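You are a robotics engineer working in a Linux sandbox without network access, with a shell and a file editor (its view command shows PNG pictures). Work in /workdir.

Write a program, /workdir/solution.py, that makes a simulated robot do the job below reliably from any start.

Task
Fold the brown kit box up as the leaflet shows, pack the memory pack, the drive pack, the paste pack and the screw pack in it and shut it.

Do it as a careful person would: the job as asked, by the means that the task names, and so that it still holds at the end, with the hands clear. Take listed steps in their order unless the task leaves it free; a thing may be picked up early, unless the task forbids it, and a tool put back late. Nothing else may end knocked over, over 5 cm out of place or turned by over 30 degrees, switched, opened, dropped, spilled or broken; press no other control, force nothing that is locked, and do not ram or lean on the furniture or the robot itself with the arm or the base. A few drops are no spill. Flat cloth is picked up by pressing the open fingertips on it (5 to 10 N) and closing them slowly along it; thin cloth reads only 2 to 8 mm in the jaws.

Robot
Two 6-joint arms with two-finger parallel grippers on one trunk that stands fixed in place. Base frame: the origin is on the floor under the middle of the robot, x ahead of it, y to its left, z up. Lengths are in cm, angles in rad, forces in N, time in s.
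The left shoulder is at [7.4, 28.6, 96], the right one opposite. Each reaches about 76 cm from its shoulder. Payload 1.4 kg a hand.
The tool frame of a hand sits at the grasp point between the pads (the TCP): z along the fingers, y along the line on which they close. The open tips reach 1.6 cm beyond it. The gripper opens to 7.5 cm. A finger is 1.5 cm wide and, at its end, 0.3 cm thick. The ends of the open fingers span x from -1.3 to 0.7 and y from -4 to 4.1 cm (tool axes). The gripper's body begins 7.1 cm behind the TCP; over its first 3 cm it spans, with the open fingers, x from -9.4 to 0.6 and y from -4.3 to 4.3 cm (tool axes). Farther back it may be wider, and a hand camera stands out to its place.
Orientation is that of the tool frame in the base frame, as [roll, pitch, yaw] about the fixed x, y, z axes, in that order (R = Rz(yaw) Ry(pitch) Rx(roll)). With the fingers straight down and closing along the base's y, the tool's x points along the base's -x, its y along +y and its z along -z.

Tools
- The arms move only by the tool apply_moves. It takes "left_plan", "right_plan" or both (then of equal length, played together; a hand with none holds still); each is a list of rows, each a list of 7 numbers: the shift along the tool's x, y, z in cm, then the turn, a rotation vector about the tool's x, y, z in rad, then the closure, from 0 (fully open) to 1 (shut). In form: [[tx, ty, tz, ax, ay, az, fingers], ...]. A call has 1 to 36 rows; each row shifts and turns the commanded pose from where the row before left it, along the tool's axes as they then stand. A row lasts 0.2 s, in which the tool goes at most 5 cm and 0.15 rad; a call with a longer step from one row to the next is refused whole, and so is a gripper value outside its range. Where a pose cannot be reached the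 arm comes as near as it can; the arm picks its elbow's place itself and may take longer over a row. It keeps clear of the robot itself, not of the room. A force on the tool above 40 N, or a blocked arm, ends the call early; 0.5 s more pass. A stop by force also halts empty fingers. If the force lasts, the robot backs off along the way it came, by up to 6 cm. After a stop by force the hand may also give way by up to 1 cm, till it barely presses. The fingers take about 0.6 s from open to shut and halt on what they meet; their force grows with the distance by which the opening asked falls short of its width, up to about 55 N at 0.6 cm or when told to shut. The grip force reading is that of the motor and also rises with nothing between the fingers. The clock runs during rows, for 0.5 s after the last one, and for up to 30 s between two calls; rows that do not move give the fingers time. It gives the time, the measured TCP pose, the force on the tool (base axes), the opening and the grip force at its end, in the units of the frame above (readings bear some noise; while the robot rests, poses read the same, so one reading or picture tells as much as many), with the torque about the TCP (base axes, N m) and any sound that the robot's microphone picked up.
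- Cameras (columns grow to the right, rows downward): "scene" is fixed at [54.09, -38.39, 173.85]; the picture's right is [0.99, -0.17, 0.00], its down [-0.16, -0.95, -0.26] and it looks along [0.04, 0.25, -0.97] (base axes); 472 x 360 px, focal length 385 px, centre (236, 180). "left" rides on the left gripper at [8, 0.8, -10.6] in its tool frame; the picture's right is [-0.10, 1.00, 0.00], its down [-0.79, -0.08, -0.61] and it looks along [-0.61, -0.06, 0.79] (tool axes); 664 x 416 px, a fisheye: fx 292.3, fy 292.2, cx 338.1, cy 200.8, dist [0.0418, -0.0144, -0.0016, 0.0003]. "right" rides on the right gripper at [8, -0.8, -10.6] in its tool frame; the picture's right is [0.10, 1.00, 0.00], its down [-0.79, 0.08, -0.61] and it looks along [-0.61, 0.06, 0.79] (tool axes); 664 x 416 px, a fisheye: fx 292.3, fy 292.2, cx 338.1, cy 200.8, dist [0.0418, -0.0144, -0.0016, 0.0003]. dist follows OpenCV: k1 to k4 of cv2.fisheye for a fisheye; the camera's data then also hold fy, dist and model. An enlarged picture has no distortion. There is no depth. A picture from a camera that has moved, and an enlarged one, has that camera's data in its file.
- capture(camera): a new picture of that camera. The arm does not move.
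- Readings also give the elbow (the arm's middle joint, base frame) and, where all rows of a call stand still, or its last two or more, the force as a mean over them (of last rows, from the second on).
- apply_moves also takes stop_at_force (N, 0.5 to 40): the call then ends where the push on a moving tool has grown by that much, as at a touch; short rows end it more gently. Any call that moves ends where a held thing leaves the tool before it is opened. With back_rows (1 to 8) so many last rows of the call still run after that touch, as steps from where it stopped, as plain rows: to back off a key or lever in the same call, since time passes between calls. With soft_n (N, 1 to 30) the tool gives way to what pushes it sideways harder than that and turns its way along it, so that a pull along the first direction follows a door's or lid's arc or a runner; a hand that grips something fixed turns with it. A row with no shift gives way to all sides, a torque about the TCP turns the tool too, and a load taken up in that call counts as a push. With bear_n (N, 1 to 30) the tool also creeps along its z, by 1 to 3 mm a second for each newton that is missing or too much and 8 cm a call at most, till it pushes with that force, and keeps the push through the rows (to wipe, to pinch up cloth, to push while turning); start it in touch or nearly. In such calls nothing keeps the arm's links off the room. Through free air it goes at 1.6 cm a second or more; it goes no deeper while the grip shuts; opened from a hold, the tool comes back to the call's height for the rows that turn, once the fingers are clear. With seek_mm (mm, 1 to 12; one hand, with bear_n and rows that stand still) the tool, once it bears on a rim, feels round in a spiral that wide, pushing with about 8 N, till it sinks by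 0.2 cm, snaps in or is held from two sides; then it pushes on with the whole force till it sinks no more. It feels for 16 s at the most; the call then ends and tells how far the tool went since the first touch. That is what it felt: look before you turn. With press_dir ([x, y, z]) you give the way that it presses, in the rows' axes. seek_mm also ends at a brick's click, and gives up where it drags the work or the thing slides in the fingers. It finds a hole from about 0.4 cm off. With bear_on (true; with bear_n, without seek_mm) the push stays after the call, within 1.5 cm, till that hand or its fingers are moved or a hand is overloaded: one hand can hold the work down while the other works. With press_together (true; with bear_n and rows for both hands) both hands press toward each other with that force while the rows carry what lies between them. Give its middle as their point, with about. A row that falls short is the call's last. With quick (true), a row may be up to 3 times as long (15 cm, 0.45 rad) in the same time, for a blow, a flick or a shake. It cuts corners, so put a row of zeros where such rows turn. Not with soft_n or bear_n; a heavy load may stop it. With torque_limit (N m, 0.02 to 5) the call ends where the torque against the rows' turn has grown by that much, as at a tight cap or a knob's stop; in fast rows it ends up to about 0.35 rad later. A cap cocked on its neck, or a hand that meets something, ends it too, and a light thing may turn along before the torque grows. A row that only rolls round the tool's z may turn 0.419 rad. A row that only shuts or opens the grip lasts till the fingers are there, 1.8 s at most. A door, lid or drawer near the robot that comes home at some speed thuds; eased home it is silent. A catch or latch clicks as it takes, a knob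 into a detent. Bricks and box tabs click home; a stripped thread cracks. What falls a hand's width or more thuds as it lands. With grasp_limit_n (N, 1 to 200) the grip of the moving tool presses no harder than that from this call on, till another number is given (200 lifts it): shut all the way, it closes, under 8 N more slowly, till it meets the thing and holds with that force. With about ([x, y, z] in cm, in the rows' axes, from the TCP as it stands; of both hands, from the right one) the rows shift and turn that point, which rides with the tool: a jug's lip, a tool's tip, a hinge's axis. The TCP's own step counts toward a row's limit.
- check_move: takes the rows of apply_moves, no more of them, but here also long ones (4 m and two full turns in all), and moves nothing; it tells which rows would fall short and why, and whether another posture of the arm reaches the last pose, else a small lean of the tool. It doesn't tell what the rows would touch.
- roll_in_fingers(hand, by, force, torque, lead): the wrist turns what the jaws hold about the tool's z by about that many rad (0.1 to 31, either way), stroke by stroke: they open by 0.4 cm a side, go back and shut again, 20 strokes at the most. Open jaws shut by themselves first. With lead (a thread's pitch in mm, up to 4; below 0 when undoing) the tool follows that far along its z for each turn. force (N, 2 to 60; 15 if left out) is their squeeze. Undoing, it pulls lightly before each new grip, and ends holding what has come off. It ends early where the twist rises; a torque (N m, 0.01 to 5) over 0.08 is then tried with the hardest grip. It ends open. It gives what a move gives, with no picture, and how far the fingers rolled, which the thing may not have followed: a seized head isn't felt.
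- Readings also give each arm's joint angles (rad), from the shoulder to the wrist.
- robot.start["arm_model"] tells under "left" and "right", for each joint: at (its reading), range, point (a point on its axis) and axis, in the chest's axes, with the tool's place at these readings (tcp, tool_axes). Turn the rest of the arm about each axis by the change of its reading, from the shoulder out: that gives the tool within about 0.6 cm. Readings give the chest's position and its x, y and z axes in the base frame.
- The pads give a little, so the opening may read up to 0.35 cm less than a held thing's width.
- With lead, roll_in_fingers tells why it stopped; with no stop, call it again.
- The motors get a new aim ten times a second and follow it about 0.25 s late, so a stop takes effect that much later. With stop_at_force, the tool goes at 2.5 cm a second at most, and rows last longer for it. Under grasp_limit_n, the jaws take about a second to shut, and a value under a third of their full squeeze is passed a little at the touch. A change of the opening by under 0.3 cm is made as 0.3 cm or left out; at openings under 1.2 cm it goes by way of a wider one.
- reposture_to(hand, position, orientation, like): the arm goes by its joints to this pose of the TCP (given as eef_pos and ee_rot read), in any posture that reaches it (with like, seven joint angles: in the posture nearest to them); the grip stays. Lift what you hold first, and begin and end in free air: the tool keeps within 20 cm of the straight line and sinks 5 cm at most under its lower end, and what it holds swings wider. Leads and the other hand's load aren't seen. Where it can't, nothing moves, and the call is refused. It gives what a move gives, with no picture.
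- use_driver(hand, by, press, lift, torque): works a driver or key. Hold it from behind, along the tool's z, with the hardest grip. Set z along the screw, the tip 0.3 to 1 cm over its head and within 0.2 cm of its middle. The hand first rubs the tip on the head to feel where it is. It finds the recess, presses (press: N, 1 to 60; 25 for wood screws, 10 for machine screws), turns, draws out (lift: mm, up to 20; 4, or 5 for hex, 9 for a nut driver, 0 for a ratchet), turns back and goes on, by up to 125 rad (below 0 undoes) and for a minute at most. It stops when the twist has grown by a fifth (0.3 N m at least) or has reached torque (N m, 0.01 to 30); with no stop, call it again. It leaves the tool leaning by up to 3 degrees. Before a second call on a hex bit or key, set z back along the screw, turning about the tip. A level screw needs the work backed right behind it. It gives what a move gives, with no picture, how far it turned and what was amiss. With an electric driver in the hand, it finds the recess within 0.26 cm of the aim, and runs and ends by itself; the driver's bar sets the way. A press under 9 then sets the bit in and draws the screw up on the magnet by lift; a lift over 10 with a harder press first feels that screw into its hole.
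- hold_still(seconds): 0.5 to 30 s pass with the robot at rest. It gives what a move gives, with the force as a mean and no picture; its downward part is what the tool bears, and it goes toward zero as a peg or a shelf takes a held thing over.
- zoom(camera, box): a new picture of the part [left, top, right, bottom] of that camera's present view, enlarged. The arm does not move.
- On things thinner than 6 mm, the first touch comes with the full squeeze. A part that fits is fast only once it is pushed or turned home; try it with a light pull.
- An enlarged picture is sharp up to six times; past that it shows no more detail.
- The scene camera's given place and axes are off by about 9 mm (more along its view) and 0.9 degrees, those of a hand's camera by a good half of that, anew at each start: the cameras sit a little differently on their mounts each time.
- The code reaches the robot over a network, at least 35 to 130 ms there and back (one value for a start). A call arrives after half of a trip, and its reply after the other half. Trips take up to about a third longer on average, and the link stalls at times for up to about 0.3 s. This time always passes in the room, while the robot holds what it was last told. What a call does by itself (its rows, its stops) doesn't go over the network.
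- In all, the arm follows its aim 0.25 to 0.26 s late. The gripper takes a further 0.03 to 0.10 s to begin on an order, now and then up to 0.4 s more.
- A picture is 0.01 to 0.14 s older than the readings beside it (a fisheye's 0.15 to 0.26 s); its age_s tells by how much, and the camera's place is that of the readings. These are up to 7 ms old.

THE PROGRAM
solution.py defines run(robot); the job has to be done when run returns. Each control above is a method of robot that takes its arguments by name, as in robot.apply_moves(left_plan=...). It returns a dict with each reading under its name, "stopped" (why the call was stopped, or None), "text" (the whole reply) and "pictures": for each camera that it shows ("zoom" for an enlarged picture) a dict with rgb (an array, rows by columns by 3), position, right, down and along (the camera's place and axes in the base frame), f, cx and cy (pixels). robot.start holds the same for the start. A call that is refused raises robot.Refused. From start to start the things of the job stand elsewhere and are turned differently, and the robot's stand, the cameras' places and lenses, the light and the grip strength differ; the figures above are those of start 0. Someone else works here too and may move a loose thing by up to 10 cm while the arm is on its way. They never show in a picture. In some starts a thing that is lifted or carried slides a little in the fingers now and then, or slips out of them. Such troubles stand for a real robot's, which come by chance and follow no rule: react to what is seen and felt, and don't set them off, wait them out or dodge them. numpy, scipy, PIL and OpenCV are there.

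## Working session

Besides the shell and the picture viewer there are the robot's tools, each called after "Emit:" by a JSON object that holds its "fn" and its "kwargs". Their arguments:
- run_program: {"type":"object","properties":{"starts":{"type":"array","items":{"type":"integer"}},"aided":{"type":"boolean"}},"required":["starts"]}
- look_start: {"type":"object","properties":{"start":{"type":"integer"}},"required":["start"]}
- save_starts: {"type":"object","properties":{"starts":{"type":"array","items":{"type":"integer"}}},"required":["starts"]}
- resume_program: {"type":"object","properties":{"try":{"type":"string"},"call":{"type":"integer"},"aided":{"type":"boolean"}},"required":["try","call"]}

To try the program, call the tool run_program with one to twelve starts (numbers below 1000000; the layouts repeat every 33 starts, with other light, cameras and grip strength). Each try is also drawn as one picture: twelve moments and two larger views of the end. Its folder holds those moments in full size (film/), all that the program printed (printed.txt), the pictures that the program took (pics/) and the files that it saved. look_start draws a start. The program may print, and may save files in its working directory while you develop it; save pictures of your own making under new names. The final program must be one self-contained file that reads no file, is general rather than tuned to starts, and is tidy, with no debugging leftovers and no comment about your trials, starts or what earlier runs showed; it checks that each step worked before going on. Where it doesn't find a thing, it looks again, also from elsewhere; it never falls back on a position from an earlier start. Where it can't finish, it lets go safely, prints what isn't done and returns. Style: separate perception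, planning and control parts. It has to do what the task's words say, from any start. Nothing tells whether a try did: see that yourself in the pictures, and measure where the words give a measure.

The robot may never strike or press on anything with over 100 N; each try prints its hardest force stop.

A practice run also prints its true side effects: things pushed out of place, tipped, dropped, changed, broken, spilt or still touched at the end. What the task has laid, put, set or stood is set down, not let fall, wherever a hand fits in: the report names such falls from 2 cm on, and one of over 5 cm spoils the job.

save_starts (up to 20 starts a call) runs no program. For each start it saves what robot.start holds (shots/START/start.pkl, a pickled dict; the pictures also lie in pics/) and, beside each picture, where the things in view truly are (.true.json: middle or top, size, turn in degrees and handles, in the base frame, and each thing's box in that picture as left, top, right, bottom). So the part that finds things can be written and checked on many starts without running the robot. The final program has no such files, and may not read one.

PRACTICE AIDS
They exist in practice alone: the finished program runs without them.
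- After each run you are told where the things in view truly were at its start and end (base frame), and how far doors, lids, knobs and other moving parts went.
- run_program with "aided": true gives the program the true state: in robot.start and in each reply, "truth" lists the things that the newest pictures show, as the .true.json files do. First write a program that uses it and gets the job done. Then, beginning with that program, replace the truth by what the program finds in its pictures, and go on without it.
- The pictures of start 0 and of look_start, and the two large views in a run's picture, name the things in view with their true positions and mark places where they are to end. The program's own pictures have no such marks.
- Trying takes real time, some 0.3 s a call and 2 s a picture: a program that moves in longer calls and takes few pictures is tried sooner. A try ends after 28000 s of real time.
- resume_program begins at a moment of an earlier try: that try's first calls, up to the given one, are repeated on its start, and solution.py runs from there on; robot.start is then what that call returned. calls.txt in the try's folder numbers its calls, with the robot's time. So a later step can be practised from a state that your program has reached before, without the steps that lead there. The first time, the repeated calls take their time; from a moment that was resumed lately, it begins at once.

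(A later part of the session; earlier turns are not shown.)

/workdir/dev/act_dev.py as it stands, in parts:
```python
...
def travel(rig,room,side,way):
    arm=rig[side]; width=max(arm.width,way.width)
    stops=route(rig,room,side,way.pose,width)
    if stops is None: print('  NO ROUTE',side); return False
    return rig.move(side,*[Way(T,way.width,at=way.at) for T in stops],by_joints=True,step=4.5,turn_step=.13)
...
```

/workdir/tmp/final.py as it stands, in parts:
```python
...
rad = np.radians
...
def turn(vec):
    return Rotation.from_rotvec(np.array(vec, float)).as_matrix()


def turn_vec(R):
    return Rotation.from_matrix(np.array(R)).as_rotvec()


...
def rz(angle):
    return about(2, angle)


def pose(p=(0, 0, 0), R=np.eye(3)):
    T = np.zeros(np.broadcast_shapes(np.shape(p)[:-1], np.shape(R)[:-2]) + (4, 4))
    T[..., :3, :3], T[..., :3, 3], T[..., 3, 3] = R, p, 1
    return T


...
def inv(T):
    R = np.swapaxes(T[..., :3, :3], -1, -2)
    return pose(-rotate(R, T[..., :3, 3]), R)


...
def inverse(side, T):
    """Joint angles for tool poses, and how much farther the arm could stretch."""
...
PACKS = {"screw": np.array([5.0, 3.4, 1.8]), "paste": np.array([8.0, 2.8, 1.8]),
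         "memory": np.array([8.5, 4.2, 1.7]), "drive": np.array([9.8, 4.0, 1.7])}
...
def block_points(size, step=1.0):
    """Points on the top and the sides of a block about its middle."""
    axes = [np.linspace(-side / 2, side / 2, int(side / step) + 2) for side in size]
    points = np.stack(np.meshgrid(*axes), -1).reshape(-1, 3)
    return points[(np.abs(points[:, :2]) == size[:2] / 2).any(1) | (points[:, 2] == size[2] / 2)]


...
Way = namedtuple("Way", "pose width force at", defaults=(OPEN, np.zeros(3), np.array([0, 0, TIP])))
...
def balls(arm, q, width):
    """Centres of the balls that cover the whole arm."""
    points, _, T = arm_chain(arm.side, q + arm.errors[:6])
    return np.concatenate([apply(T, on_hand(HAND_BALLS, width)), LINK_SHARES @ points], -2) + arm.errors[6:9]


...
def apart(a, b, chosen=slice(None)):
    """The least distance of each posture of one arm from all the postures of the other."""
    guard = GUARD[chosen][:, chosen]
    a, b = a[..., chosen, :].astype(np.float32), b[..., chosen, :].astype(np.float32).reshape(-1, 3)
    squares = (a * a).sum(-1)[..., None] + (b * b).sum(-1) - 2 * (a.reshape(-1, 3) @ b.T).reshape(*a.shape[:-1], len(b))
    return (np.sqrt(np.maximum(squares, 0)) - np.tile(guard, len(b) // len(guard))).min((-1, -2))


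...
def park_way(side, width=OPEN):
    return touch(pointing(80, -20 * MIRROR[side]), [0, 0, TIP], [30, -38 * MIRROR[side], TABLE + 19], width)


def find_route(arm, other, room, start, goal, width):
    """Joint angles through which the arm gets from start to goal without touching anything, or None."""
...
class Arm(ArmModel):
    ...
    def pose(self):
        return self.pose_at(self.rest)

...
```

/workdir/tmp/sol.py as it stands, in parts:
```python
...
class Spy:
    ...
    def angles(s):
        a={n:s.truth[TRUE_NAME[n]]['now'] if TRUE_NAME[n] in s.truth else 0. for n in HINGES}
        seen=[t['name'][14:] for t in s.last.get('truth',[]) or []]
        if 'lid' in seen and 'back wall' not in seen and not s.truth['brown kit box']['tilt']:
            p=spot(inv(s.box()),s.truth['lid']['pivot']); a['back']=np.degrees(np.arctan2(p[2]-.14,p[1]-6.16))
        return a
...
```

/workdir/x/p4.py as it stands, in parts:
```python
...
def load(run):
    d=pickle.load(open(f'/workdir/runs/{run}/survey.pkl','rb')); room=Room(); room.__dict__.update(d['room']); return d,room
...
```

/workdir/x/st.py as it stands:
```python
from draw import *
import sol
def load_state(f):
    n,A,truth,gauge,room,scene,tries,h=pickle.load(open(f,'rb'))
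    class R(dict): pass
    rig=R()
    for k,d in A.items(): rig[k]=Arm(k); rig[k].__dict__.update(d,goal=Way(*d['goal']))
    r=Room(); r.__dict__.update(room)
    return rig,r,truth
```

View /workdir/runs/081_start71/film.png

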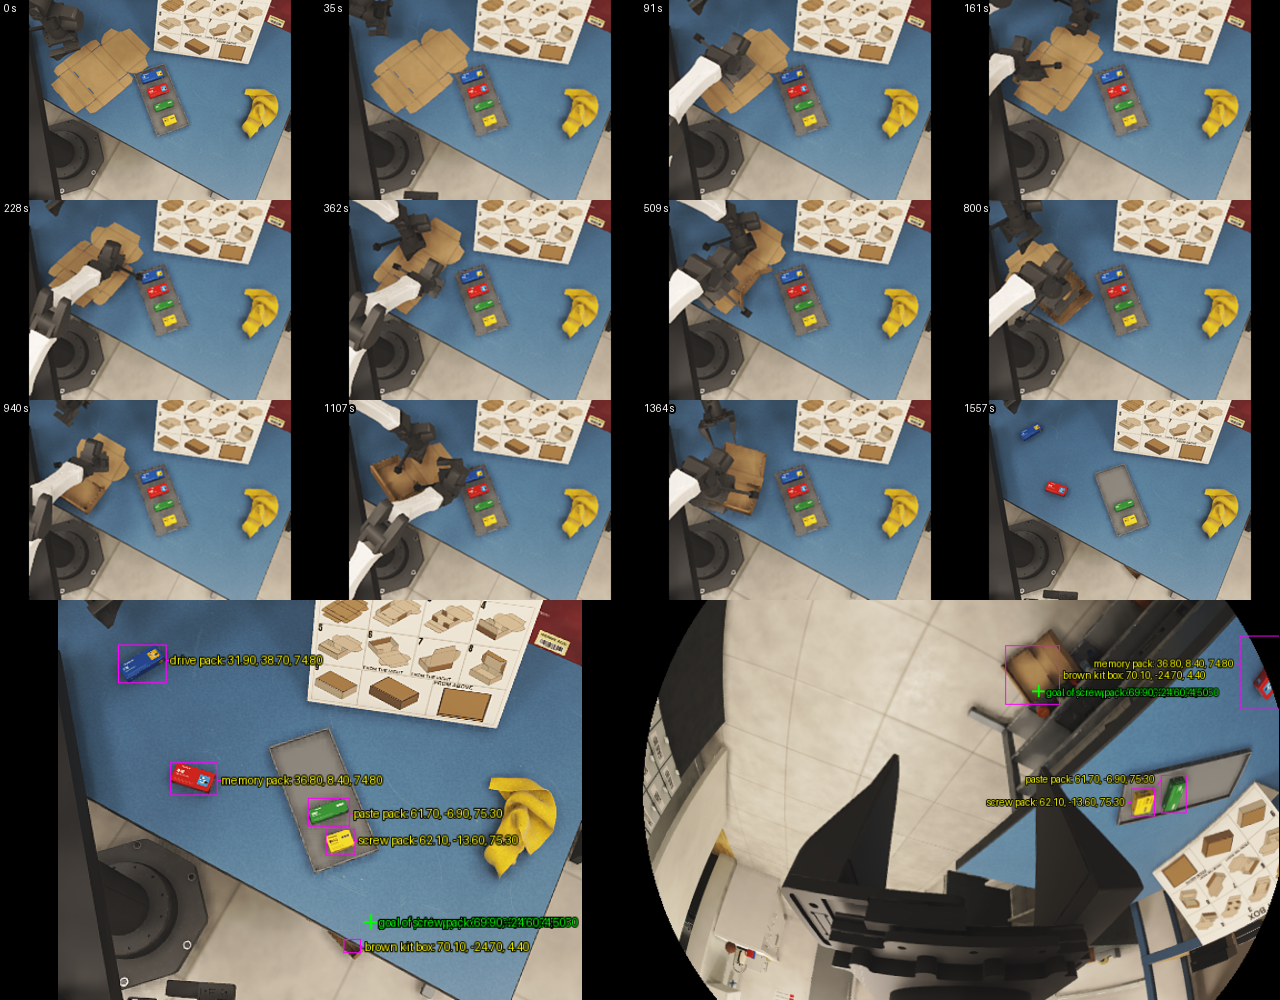

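```bash
cd /workdir; tail -95 runs/081_start71/calls.txt | tr '\n' ';' ; ls runs/081_start71/pics | grep png | tail -60 | tr '\n' ' '; ls runs/081_start71/film; grep -v -E "^[0-9]+ [0-9.]+ s [a-z_]+$" runs/081_start78/calls.txt | head
```

```text
720 1384.2 s hold_still;721 1384.3 s capture;722 1384.4 s capture;723 1384.5 s zoom;724 1395.0 s apply_moves;725 1397.2 s apply_moves;726 1398.2 s hold_still;727 1398.3 s capture;728 1400.2 s apply_moves;729 1401.1 s apply_moves;730 1403.1 s apply_moves;731 1404.7 s apply_moves;732 1406.9 s apply_moves;733 1408.0 s hold_still;734 1408.1 s capture;735 1411.2 s apply_moves;736 1412.3 s hold_still;737 1412.4 s capture;738 1412.5 s capture;739 1421.7 s apply_moves;740 1422.7 s apply_moves;741 1423.7 s hold_still;742 1423.8 s capture;743 1423.9 s capture;744 1425.3 s hold_still;745 1425.3 s capture;746 1433.3 s apply_moves;747 1441.1 s apply_moves;748 1442.5 s apply_moves;749 1443.2 s apply_moves;750 1444.0 s apply_moves;751 1444.8 s apply_moves;752 1446.6 s apply_moves;753 1448.0 s apply_moves;754 1448.8 s reposture_to;755 1451.4 s apply_moves;756 1452.5 s hold_still;757 1452.6 s capture;758 1459.5 s apply_moves;759 1460.5 s apply_moves;760 1461.3 s reposture_to;761 1462.3 s apply_moves;762 1463.3 s hold_still;763 1463.4 s capture;764 1465.4 s apply_moves;765 1466.2 s apply_moves;766 1466.9 s apply_moves;767 1467.9 s apply_moves;768 1469.9 s apply_moves;769 1472.0 s apply_moves;770 1474.2 s apply_moves;771 1475.3 s hold_still;772 1475.4 s capture;773 1477.6 s apply_moves;774 1478.4 s apply_moves;775 1479.2 s apply_moves;776 1479.9 s apply_moves;777 1481.7 s apply_moves;778 1483.1 s apply_moves;779 1485.7 s apply_moves;780 1486.8 s hold_still;781 1486.9 s capture;782 1494.0 s apply_moves;783 1495.0 s hold_still;784 1495.1 s capture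;785 1497.0 s apply_moves;786 1497.8 s apply_moves;787 1498.6 s apply_moves;788 1500.6 s apply_moves;789 1502.4 s apply_moves;790 1505.6 s apply_moves;791 1506.7 s hold_still;792 1506.7 s capture;793 1509.9 s apply_moves;794 1511.0 s hold_still;795 1511.0 s capture;796 1511.1 s capture;797 1515.9 s apply_moves;798 1517.0 s hold_still;799 1517.1 s capture;800 1517.2 s capture;801 1525.3 s apply_moves;802 1527.4 s apply_moves;803 1528.5 s hold_still;804 1528.6 s capture;805 1528.7 s capture;806 1534.3 s apply_moves;807 1535.3 s hold_still;808 1535.4 s capture;809 1535.5 s capture;810 1549.3 s apply_moves;811 1550.3 s apply_moves;812 1552.9 s apply_moves;813 1554.3 s apply_moves;814 1557.1 s apply_moves;477_left.png 513_left.png 514_right.png 519_left.png 528_left.png 529_right.png 533_left.png 542_left.png 543_right.png 548_right.png 576_left.png 577_right.png 582_right.png 607_left.png 608_right.png 613_left.png 622_left.png 623_right.png 627_left.png 657_left.png 658_right.png 662_left.png 689_left.png 690_right.png 694_left.png 704_left.png 705_right.png 710_right.png 737_left.png 738_right.png 743_left.png 752_left.png 753_right.png 757_left.png 772_left.png 773_right.png 778_left.png 779_right.png 780_zoom.png 784_left.png 791_left.png 794_left.png 795_right.png 799_left.png 800_right.png 802_left.png 815_left.png 821_left.png 830_left.png 839_left.png 842_left.png 850_left.png 853_left.png 854_right.png 858_left.png 859_right.png 863_left.png 864_right.png 867_left.png 868_right.png 00_0s.png
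01_35s.png
02_91s.png
03_161s.png
04_228s.png
05_362s.png
06_509s.png
07_800s.png
08_940s.png
09_1107s.png
10_1364s.png
11_1557s.png
```

```bash
cd /workdir; cat src/55_skills.py; sed -n 1,40p src/48_packing.py
```

```text
# ======================================================================== control: carrying out strokes

PACE = {"near": 0.7, "touch": 0.5, "load": 0.6, "prise": 1.0, "under": 1.1, "press": 0.5, "drag": 1.2, "over": 0.9,
        "down": 0.45,
        "home": 0.5, "away": 1.5, "roll": 1.0, "in": 0.6}


def bring(rig, room, ways):
    """Takes the hands through free air to their stops, parking one that is in the way. Tells whether they got there."""
    for order, parked in ((list(ways), []), (list(ways), [OTHER[side] for side in ways][:1]),
                          (list(ways)[::-1], SIDES)):
        for side in parked:
            rig.park(room, side)
        if all(rig.travel(room, side, ways[side]) for side in order):
            return True
    trace("NO WAY", rig[next(iter(ways))])
    return False


def press(rig, side, stops, **meanwhile):
    rig.settle(side, 0.25)
    if not rig.follow({side: stops[1:], **meanwhile}, step=PACE["press"]):
        rig.move(side, stops[-1]._replace(force=0.85 * stops[-1].force), step=PACE["press"])
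    trace("hold", rig[side])


def let_up(rig, side, stops):
    rig.move(side, *stops[-2::-1], step=0.8)


def carry_out(rig, room, plan, dwell, in_place):
    """Does a planned step, if the box is still in place when the first hand gets there. Tells whether it was."""
    side, helper = plan.side, OTHER[plan.side]
    arm, first = rig[side], next(iter(plan.parts.values()))[0]
    angles, scoops = room.angles, "under" in plan.parts
    early = plan.tip or (not scoops and plan.hold)
    ways = {helper: plan.hold[0], side: first} if plan.hold else {side: first}
    if not plan.hold:
        rig.park(room, helper)
    elif plan.tip or (early and "tipped" in plan.pressed):
        rig.park(room, side)
        ways = {helper: early[0]}
    if not (bring(rig, room, ways) and in_place(next(iter(ways)))):
        return False
    if early:
        press(rig, helper, early)
        room.angles = tipped(angles) if plan.tip else plan.pressed
    through = gap(arm.goal.pose, first.pose)[0] < 0.1 or rig.travel(room, side, first)
    room.angles = angles
    holding = early
    if through:
        rig.settle(side)
        offset = np.zeros(3)
        for name, part in plan.parts.items():
            through &= name != "in" or arm.miss[2] < 0.6
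            if through or name in ("open", "away"):
                if name == "in":
                    let_up(rig, helper, holding)
                    holding = None
                if name in ("grip", "open"):
                    rig.grip(side, part[0].width)
                elif name in ("over", "in"):
                    through = rig.push_through(side, part, step=PACE[name])
                else:
                    through &= rig.bear(side, *[shifted(way, offset) for way in part], step=PACE[name])
                if name == "touch":
                    offset[2] += np.clip(arm.miss[2], -0.6, 0.6)
                if name == "load":
                    offset[:2] += np.clip(arm.miss[:2], -1, 1)
                if name in ("over", "roll") and dwell:
                    rig.read(rig.robot.hold_still(seconds=dwell))
                trace(name, arm)
                if name == "under":
                    if plan.tip:
                        let_up(rig, helper, plan.tip)
                        through &= rig.travel(room, helper, plan.hold[0])
                        trace("rests", arm)
                    holding = through and plan.hold
                    if holding:
                        press(rig, helper, plan.hold, **{side: [part[-1]] + 2 * plan.parts["over"][:1]})
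    if holding:
        let_up(rig, helper, holding)
    trace("through" if through else "NOT THROUGH", arm)
    return True


def act(rig, room, hands, in_place):
    """Takes one hand or both through their named lists of stops together, if the work is still in place."""
    for side in SIDES:
        if side not in hands:
            rig.park(room, side)
    if not (bring(rig, room, {side: parts["near"][0] for side, parts in hands.items()})
            and in_place(next(iter(hands)))):
        return False
    through = True
    for name in next(iter(hands.values())):
        if name in ("grip", "open"):
            for side, parts in hands.items():
                rig.grip(side, parts[name][0].width)
        elif through or name == "away":
            through &= rig.follow({side: parts[name] for side, parts in hands.items()}, step=PACE[name])
    trace("through" if through else "NOT THROUGH", rig[next(iter(hands))])
    return True


PACK_SQUEEZE = 10


def holds(arm, name):
    return abs(arm.width - PACKS[name][1]) < 0.8


def pick_up(rig, side, name, at, grip):
    """Takes the pack that lies at this pose and lifts it. Tells whether the jaws hold it."""
    arm, way = rig[side], placed(at, grip._replace(width=grip.width + 1.0))
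    if not rig.move(side, shifted(way, 1.6 * UP), way, step=PACE["near"], free=True):
        let_go(rig, side, way.width, 2)
        return False
    rig.settle(side)
    rig.grip(side, 0.0, grasp_limit_n=PACK_SQUEEZE)
    if holds(arm, name):
        arm.load = apply(inv(grip.pose), block_points(PACKS[name], 2.5) * [1, 1, -1])
        rig.move(side, shifted(arm.goal, PICK_HEIGHT * UP), step=PACE["near"])
    trace("picked %.2f" % arm.width, arm)
    return holds(arm, name)


def set_down(rig, side, at, grip):
    """Lowers the held pack to this pose till it bears, and lets go."""
    way = placed(at, grip._replace(width=0.0))
    rig.move(side, shifted(way, 2.3 * UP), step=PACE["near"], free=True)
    rig.settle(side)
    rig.move(side, way, way._replace(force=-2 * UP), step=PACE["touch"])
    trace("set %.2f" % rig[side].width, rig[side])
    let_go(rig, side, grip.width, CARRY_HEIGHT)


def let_go(rig, side, width, rise):
    arm = rig[side]
    arm.load = None
    rig.grip(side, width, grasp_limit_n=200)
    rig.move(side, shifted(unloaded(arm.goal), rise * UP), step=PACE["near"])


# ======================================================================== planning: the packs

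# Where each pack's underside goes, in the order of packing: two stacks, well clear of wings and flap.
LAYOUT = {"memory": (0, 2.5, CARD), "drive": (0, 2.6, CARD + PACKS["memory"][2]),
          "paste": (0, -2.25, CARD), "screw": (0, -2.0, CARD + PACKS["paste"][2])}
GRIP_DEPTH, PICK_HEIGHT, CARRY_HEIGHT = 1.05, 3.5, 6.5
Carry = namedtuple("Carry", "cost side grip target")
Carry.__doc__ = "A hand, its stop in the pack's frame, and the pack's berth in the box's frame."


def berth(name):
    return pose(LAYOUT[name] + PACKS[name][2] / 2 * UP)


def lies_well(name, packed):
    """Whether a pack at this pose in the box is near enough to its berth."""
    points = apply(inv(berth(name)) @ packed, block_points(PACKS[name]))
    return (np.abs(points[:, :2]) < PACKS[name][:2] / 2 + [2.2, 0.85]).all()


def pack_grips(name):
    """Costs and stops of grips across a pack, in its own frame."""
    length, width, height = PACKS[name]
    along, face, tilt, lean = np.array(list(itertools.product(
        np.linspace(-1, 1, 7) * (length / 2 - 1.0), (0, np.pi), rad(np.arange(-48, 49, 8)), rad([0, -5, 5])))).T
    R = rx(lean) @ ry(tilt) @ rz(face) @ rx(np.pi)
    tips = section(along + 0.5 * np.sin(-tilt), height / 2 - GRIP_DEPTH)
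    return 0.25 * np.abs(along) + (tilt / 0.6) ** 2 + 5 * np.abs(lean), touch(R, [0, 0, TIP], tips, width + 0.5)


def grip_costs(arm, grips, poses, lift):
    """What it costs the arm to come down with each grip on a pack at each pose; infinite where it cannot."""
    found = np.nonzero(reachable(arm.side, poses[:, None] @ grips.pose))
    ways = placed(poses[found[0]], picked(grips, found[1]))
    least = np.minimum(slack(arm, ways), slack(arm, shifted(ways, lift * UP)))
    cost = np.full((len(poses), len(grips.width)), np.inf)
    cost[found] = np.where(least > 0.05, 4 * np.maximum(0, 0.25 - least), np.inf)
    return cost
```

```bash
cd /workdir; cat > x/sheet.py <<'EOF'
import sys,cv2,numpy as np,glob,os
d=sys.argv[1]; lo,hi=int(sys.argv[2]),int(sys.argv[3]); out=sys.argv[4]; cols=int(sys.argv[5]) if sys.argv[5:] else 4
fs=[f for f in sorted(glob.glob(d+'/pics/*.png'),key=lambda f:int(os.path.basename(f).split('_')[0])) if lo<=int(os.path.basename(f).split('_')[0])<=hi]
w=1600//cols; h=w*416//664; ims=[]
for f in fs:
    im=cv2.resize(cv2.imread(f),(w,h),interpolation=cv2.INTER_AREA); cv2.putText(im,os.path.basename(f)[:-4],(4,16),0,0.55,(0,255,255),2); ims.append(im)
ims+=[0*ims[0]]*(-len(ims)%cols)
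cv2.imwrite(out,np.vstack([np.hstack(ims[i:i+cols]) for i in range(0,len(ims),cols)]))
EOF
python3 x/sheet.py runs/081_start71 752 859 tmp/s71.png; sed -n 690,722p runs/081_start71/calls.txt | tr '\n' ';'
```

```text
690 1302.8 s apply_moves;691 1303.8 s apply_moves;692 1305.0 s apply_moves;693 1309.6 s apply_moves;694 1316.7 s apply_moves;695 1317.8 s hold_still;696 1317.8 s capture;697 1317.9 s capture;698 1325.4 s apply_moves;699 1329.3 s apply_moves;700 1330.3 s hold_still;701 1330.4 s capture;702 1331.3 s apply_moves;703 1332.1 s apply_moves;704 1332.8 s apply_moves;705 1335.0 s apply_moves;706 1336.0 s apply_moves;707 1340.4 s apply_moves;708 1347.0 s hold_still;709 1351.4 s apply_moves;710 1352.4 s apply_moves;711 1353.6 s apply_moves;712 1357.0 s apply_moves;713 1364.0 s apply_moves;714 1365.1 s hold_still;715 1365.2 s capture;716 1365.3 s capture;717 1372.7 s apply_moves;718 1377.1 s apply_moves;719 1383.1 s apply_moves;720 1384.2 s hold_still;721 1384.3 s capture;722 1384.4 s capture;
```

View /workdir/tmp/s71.png

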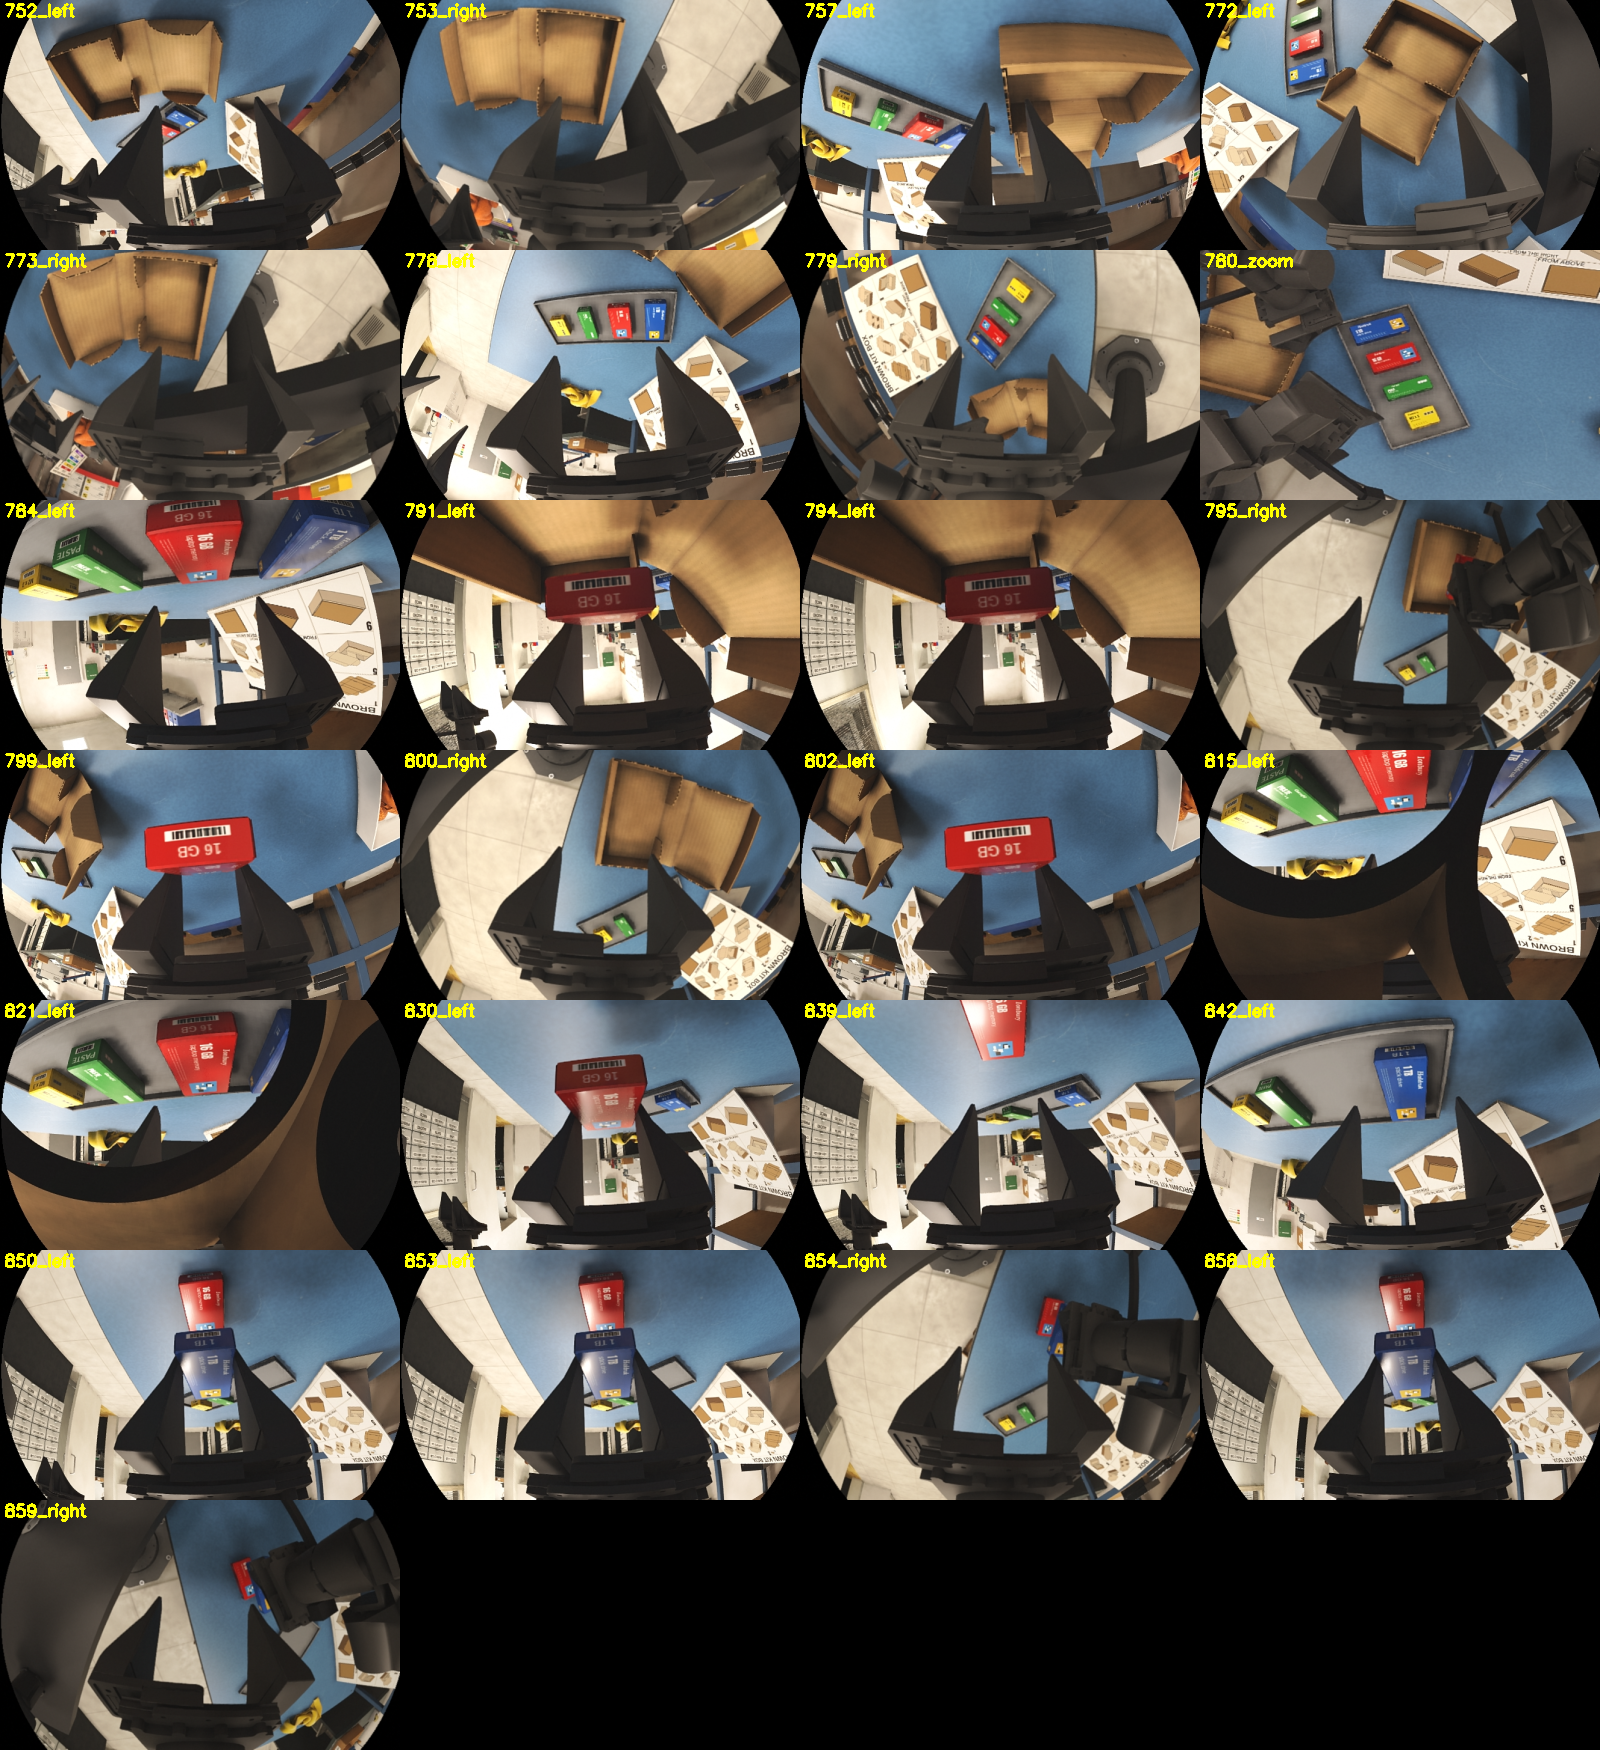

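```bash
cd /workdir; cat src/50_control.py; python3 - <<'EOF'
import json,numpy as np
for n in ('784_left','791_left','795_right','799_left','800_right','802_left','815_left','821_left'):
    d=json.load(open(f'/workdir/runs/081_start71/pics/{n}.json')); print(n,np.round(d['position'],1),np.round(d['along'],2))
EOF
cat x/t3.py; cat src/42_viewing.py
```

```text
# ======================================================================== control: the arms

class Stuck(Exception):
    """A step could not be carried out."""


class Arm(ArmModel):
    """One arm: where it is, and what it was last told."""

    def __init__(self, side):
        super().__init__(side)
        self.moving = np.zeros(6)
        self.bias = np.array([0, -0.003, 0, 0, 0, 0])
        self.q = self.width = self.aim = self.goal = self.load = None

    def read(self, reply):
        self.q = np.array(reply[self.side + "_joint angles"])[[0, 1, 3, 4, 5, 6]]
        self.width = reply[self.side + "_grip_width"]

    @property
    def rest(self):
        return self.q - PLAY * self.moving

    @property
    def pose(self):
        return self.pose_at(self.rest)

    @property
    def miss(self):
        """How far the working point of the hand is from where it was sent."""
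        return spot(self.pose, self.goal.at) - spot(self.goal.pose, self.goal.at)

    def aims_for(self, stops, counts, by_joints):
        """Aims and openings that lead through the stops, allowing for friction and the wanted forces."""
        last = self.goal
        x = self.joints_for(last.pose) if np.any(last.force) else self.rest
        aims, run = [], np.zeros(6)
        for stop, count in zip(stops, counts):
            q0, q1 = self.joints_for(last.pose), self.joints_for(stop.pose)
            for s in np.arange(1, count + 1) / count:
                q = q0 + s * (q1 - q0) if by_joints else self.joints_for(blend(last.pose, stop.pose, s))
                mix = Way(None, *(np.add(a, s * np.subtract(b, a)) for a, b in zip(last[1:], stop[1:])))
                step = q - x
                moves = np.abs(step) > 0.001
                run = np.where(moves, np.where(np.sign(step) == self.moving, run, 0) + np.abs(step), run)
                self.moving = np.where(moves, np.sign(step), self.moving)
                x = np.where(moves, q, x)
                aim = x + lead(self.side, q, mix) + self.bias + self.moving * (FRICTION + PLAY)
                aims.append((forward(self.side, np.clip(aim, Q_LOW + 0.003, Q_HIGH - 0.003)), mix.width))
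            last = stop
        self.goal = last
        return aims, x, run

    def rows_to(self, T, width, parts):
        start, rows = self.aim, []
        for share in np.arange(1, parts + 1) / parts:
            now = blend(start, T, share)
            D, self.aim = inv(self.aim) @ now, now
            rows.append([*D[:3, 3].tolist(), *turn_vec(D[:3, :3]).tolist(), float(np.clip(1 - width / OPEN, 0, 1))])
        return rows


class Rig:
    """Both arms, moved along ways given in true base coordinates."""

    def __init__(self, robot):
        self.robot = robot
        self.arms = {side: Arm(side) for side in SIDES}
        self.heard = ""
        self.read(robot.start)
        for arm in self.arms.values():
            arm.aim, arm.goal = forward(arm.side, arm.q), Way(arm.pose)

    def __getitem__(self, side):
        return self.arms[side]

    def read(self, reply):
        for arm in self.arms.values():
            arm.read(reply)
        self.heard += " ".join(re.findall(r"heard: (.*)", reply.get("text", "")))
        return reply

    def recalibrated(self):
        for arm in self.arms.values():
            arm.goal = arm.goal._replace(pose=arm.pose)

    def follow(self, ways, step=1.0, turn_step=0.07, by_joints=False, free=False, **options):
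        """Moves the hands through their lists of stops together. Tells whether they got through."""
        counts = []
        for i in range(len(next(iter(ways.values())))):
            count = 1
            for side, stops in ways.items():
                last = stops[i - 1] if i else self[side].goal
                far, angle = gap(last.pose, stops[i].pose)
                count = max(count, far / step, angle / turn_step, norm(stops[i].force - last.force) / step / 5)
            counts.append(int(np.ceil(count * (1.4 if by_joints else 1))))
        plans = {side: self[side].aims_for(stops, counts, by_joints) for side, stops in ways.items()}
        if not self.send({side: plan[0] for side, plan in plans.items()}, **options):
            return False
        if free:
            for side, (_, q, run) in plans.items():
                arm = self[side]
                if np.abs(q - arm.rest).max() > 0.03:
                    self.anchor(side)
                    return False
                arm.bias = arm.bias + np.where(run > 0.008, 0.3 * np.clip(q - arm.rest, -0.01, 0.01), 0)
        return True

    def move(self, side, *stops, **options):
        return self.follow({side: list(stops)}, **options)

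    def bear(self, side, *stops, **options):
        """Moves through stops that end in touch, and goes on gently if the jolt of the touch stops the hand."""
        last = stops[-1]
        return self.move(side, *stops, **options) or gap(self[side].pose, last.pose)[0] < 1.5 and self.move(side, last,
                                                                                                            step=0.3)

    def send(self, aims, **options):
        """Plays the aims as rows. Tells whether the hands got to the last one."""
        count, done = len(next(iter(aims.values()))), 0
        while done < count:
            rows, sources = {side: [] for side in aims}, []
            for i in range(done, count):
                gaps = [gap(self[side].aim, aims[side][i][0]) for side in aims]
                parts = int(np.ceil(max(max(far / 4.8, angle / 0.14, 0.001) for far, angle in gaps)))
                if sources and len(sources) + parts > 36:
                    break
                sources += [i] * parts
                for side in aims:
                    rows[side] += self[side].rows_to(*aims[side][i], parts)
            reply = self.read(self.robot.apply_moves(**{side + "_plan": rows[side] for side in rows}, **options))
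            done = sources[-1] + 1
            if reply["stopped"] or "out of reach" in reply["text"]:
                goals = {side: self[side].goal for side in aims}
                for side in SIDES:
                    if side in aims:
                        self.anchor(side)
                    elif reply["stopped"]:
                        self.command(side, self[side].aim)
                lost = re.search(r"row (\d+).*left the tool", reply["text"])
                if not lost or any(self[side].load is not None for side in aims):
                    return False
                done = min(sources[int(lost[1]) - 1] + 1, count - 1 + (len(sources) == 1))
                for side in aims:
                    self[side].goal = goals[side]
        return True

    def command(self, side, T):
        """Tells the arm its pose anew; a stop may have changed it."""
        arm = self[side]
        try:
            self.read(self.robot.reposture_to(
                hand=side, position=T[:3, 3].tolist(), like=np.insert(inverse(side, T)[0], 2, 0).tolist(),
                orientation=Rotation.from_matrix(T[:3, :3]).as_euler("xyz").tolist()))
            arm.aim = T
        except self.robot.Refused:
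            arm.aim = forward(side, arm.q)

    def anchor(self, side):
        """Lets the arm rest where it is."""
        arm = self[side]
        self.command(side, forward(side, np.clip(arm.q + arm.bias, Q_LOW + 0.003, Q_HIGH - 0.003)))
        arm.goal = Way(arm.pose, arm.goal.width, at=arm.goal.at)

    def push_through(self, side, stops, most=6.0, **options):
        """Follows the stops one by one, adding up to `most` newtons where the fingertip strays from them."""
        arm, extra = self[side], np.zeros(3)
        for stop in stops:
            for _ in range(3):
                if not self.move(side, stop._replace(force=stop.force + extra), **options):
                    return False
                lever = levers(side, arm.q, stop.at)
                give = 100 * lever.T @ (lever / STIFFNESS[:, None]) + 0.12 * np.eye(3)
                extra = extra - 0.9 * np.linalg.solve(give, arm.miss)
                spent = norm(extra) > most
                extra *= min(1, most / norm(extra))
                if norm(arm.miss) < 0.5 or spent:
                    break
            trace("~", arm)
        return True

    def settle(self, side, within=0.15):
        arm = self[side]
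        for _ in range(3):
            if norm(arm.miss) > within:
                self.move(side, arm.goal, free=True)

    def grip(self, side, width, **options):
        arm = self[side]
        arm.goal = arm.goal._replace(width=width)
        return self.send({side: [(arm.aim, width)]}, **options)

    def travel(self, room, side, way):
        """Takes the hand through free air to a stop. Tells whether there was a way."""
        arm = self[side]
        for _ in range(3):
            route = find_route(arm, self[OTHER[side]], room, arm.joints_for(arm.goal.pose), arm.joints_for(way.pose),
                               max(arm.width, way.width))
            if route is None:
                return False
            stops = [way._replace(pose=arm.pose_at(q)) for q in route[:-1]] + [way]
            if self.move(side, *stops, by_joints=True, free=True, step=4.5, turn_step=0.13):
                return True
        return False

    def park(self, room, side):
        way = park_way(side, self[side].goal.width)
        return gap(self[side].pose, way.pose)[0] < 3 or self.travel(room, side, way)
784_left [49.3 -0.  81.1] [ 1.   -0.01 -0.07]
791_left [27.5 15.  83.7] [ 0.79 -0.61 -0.06]
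795_right [ 21.6  -0.8 109.5] [ 0.53 -0.18 -0.83]
799_left [ 19.9  35.5 103.7] [ 0.73  0.19 -0.66]
800_right [ 26.7   1.2 106.8] [ 0.45 -0.2  -0.87]
802_left [ 19.9  35.5 103.7] [ 0.72  0.19 -0.66]
815_left [49.1  0.4 83.5] [ 1.    0.01 -0.08]
821_left [48.4  0.3 82.7] [ 0.98  0.02 -0.21]
def run(robot):
    spy,job=begin(robot,'071_start51',TAG,assist=False)
    def f():
        job.work_off=lambda p:None; job.fold()
    guarded(f)
TAG=538


# ======================================================================== planning: where to look from

CAMERA = np.array([8, 0, -10.6])
Viewpoints = namedtuple("Viewpoints", "ways q share")


def in_sight(tools, points):
    """Whether the hand's camera sees each point past the open fingers."""
    x, y, z = np.moveaxis(unit(apply(inv(tools), points) - CAMERA), -1, 0)
    down = np.arctan2(-x, z)
    beside = np.abs(y) * CAMERA[0] / np.maximum(-x, 1e-6)
    hidden = (down > rad(31)) & (beside > 2.4) & (beside < 6.5) | (down > rad(54)) & (beside < 8)
    return ~hidden & (down > rad(1)) & (down < rad(68)) & (np.abs(y) < 0.8)


def viewpoints(arm, room, points, heights, clear=3.0):
    """Stops from which the arm's camera looks at these points, with the share of them that it sees."""
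    turned, centre = pointing(*TURNS[TURNS[:, 0] > 50].T), (points.min(0) + points.max(0)) / 2
    sights = unit([[-0.4, aside, 1] for aside in (0, -0.45, 0.45)])
    R, sight, height = (np.array(part) for part in zip(*itertools.product(turned, sights, heights)))
    ray = rotate(R, sight)
    eyes = centre + ray * ((TABLE + height - centre[2]) / np.minimum(ray[:, 2], -0.1))[:, None]
    ways = touch(R, CAMERA, eyes, OPEN)
    keep = (ray[:, 2] < -0.6) & reachable(arm.side, ways.pose)
    ways = picked(ways, keep)
    lowest = apply(ways.pose, on_hand(HAND_CORNERS, OPEN))[..., 2].min(1)
    ways = picked(ways, (slack(arm, ways) > 0.12) & (lowest > points[:, 2].max() + clear + 2))
    q = arm.joints_for(ways.pose)
    share = in_sight(ways.pose, points[::len(points) // 80 + 1]).mean(1)
    keep = thinned(np.argsort(-share), 260)
    keep = keep[[room.margin(arm, q[k:k + 1], OPEN)[0] > clear for k in keep]]
    return Viewpoints(picked(ways, keep), q[keep], share[keep])


def varied_viewpoints(arm, room, count):
    """Stops for looking at the flat blank in postures that differ as much as may be."""
    found = viewpoints(arm, room, apply(room.box, card_points(room.angles)), (22, 31), 5.0)
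    good = np.flatnonzero(found.share > 0.45)
    postures, chosen = found.q[good] * [1.5, 1, 1, 1.3, 1.5, 0.7], []
    for _ in range(min(count, len(good))):
        others = postures[chosen] if chosen else postures.mean(0)[None]
        chosen.append((norm(postures[:, None] - others).min(1) * found.share[good] ** 0.5).argmax())
    return [picked(found.ways, good[k]) for k in sorted(chosen, key=lambda k: postures[k, 5])]


def paired_viewpoints(rig, room, points, variant=0):
    """Stops from which both hands see the points at once; each variant gives others."""
    found, cost = {}, {}
    for side in SIDES:
        found[side] = own = viewpoints(rig[side], room, points, (30 + 3 * (variant % 2), 36))
        aside = MIRROR[side] * (own.ways.pose[:, 1, 3] - points[:, 1].mean())
        cost[side] = (4 * (1 - own.share) + 0.03 * norm(spot(own.ways.pose, CAMERA) - points.mean(0))
                      + 0.15 * np.abs(own.q - rig[side].q).max(1) + 0.05 * np.maximum(0, aside + 6)
                      + bool(variant) * np.random.default_rng(variant).random(len(own.q)))
    best = {side: thinned(np.argsort(cost[side]), 40) for side in SIDES}
    if not all(len(best[side]) for side in SIDES):
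        return {side: picked(found[side].ways, best[side][0]) for side in SIDES if len(best[side])}
    left, right = (balls(rig[side], found[side].q[best[side]], OPEN) for side in SIDES)
    between = np.array([apart(right, one) for one in left])
    crowding = np.maximum(0, 5 - between) * np.where(between < 2, 9, 0.1)
    total = cost["left"][best["left"], None] + cost["right"][best["right"]] + crowding
    pair = np.unravel_index(total.argmin(), total.shape)
    return {side: picked(found[side].ways, best[side][k]) for side, k in zip(SIDES, pair)}
```

```bash
cd /workdir; cat > x/re71.py <<'EOF'
import json,glob
from st import *
D='../runs/081_start71/pics/'
def tool(n):
    side=n.split('_')[1]; d=json.load(open(D+n+'.json')); m=-1 if side=='right' else 1
    C=pose(d['position'],np.column_stack([d[k] for k in('right','down','along')]))
    Mt=pose([8,0.8*m,-10.6],turn(turn_vec(np.column_stack([[-.1*m,1,0],[-.79,-.08*m,-.61],[-.61,-.06*m,.79]]))))
    return C@inv(Mt)
rig,room,_=load_state(sorted(glob.glob('../runs/080_start72/state_908.pkl'))[0])
room.fixed=room.things=np.zeros((0,3)); room.box=pose([36,6.5,74],rz(rad(-35)))
print({k:round(v) for k,v in room.angles.items()})
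def put(side,T,w):
    a=rig[side]; a.errors=0*a.errors; a.q=inverse(side,T)[0]; a.moving=0*a.moving; a.width=w; a.goal=Way(a.pose,w); return a
L=put('left',tool('802_left'),3.4); L.load=block_points(PACKS['memory'],2.5)[:,[0,1,2]]+[0,0,1.5]
for tag,T in(('right hand over the box',tool('800_right')),('right hand parked',park_way('right').pose)):
    R=put('right',T,7.5)
    for name,g in(('berth',tool('791_left')),('tray',tool('784_left'))):
        q=inverse('left',g)[0]; r=find_route(L,R,room,L.q,q,3.4)
        print(tag,'->',name,'route' if r else 'NO ROUTE','gap to other arm %.1f'%apart(balls(L,q[None],3.4),balls(R,R.q,7.5)[None])[0])
EOF
cd x; OPENBLAS_NUM_THREADS=1 timeout 300 python3 re71.py; cd ..; grep -n -B3 -A3 reposture runs/081_start78/calls.txt | cut -d: -f2- | sed 's/^[0-9]*-//' | tr '\n' ';' | cut -c1-2500; echo; for d in runs/081_*; do echo -n "$d:$(grep -c reposture $d/calls.txt) "; done
```

```text
{'front': 90, 'top': 80, 'inner': 98, 'back': 31, 'lid': 18, 'flap': 70, 'sideL': 90, 'earL': 90, 'heelL': 83, 'wingL': 99, 'sideR': 90, 'earR': 90, 'heelR': 90, 'wingR': 99}
right hand over the box -> berth NO ROUTE gap to other arm -3.0
right hand over the box -> tray NO ROUTE gap to other arm -4.3
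right hand parked -> berth route gap to other arm 31.4
right hand parked -> tray route gap to other arm 27.9
32 65.5 s hold_still;33 65.6 s capture;34 68.4 s apply_moves;35 69.2 s reposture_to;36 70.2 s apply_moves;37 71.2 s hold_still;38 71.3 s capture;-;582 1066.3 s apply_moves;583 1067.2 s apply_moves;584 1070.4 s apply_moves;585 1071.2 s reposture_to;586 1072.0 s reposture_to;587 1073.6 s apply_moves;588 1075.2 s apply_moves;589 1076.0 s reposture_to;590 1076.8 s reposture_to;591 1083.2 s apply_moves;592 1085.2 s apply_moves;593 1087.0 s apply_moves;-;876 1625.2 s capture;877 1625.3 s capture;878 1628.8 s apply_moves;879 1629.6 s reposture_to;880 1630.6 s apply_moves;881 1637.1 s apply_moves;882 1638.2 s hold_still;

runs/081_start105:5 runs/081_start69:10 runs/081_start70:12 runs/081_start71:7 runs/081_start74:6 runs/081_start75:6 runs/081_start77:9 runs/081_start78:6 runs/081_start80:14 runs/081_start81:8 runs/081_start83:8 runs/081_start91:2 
```

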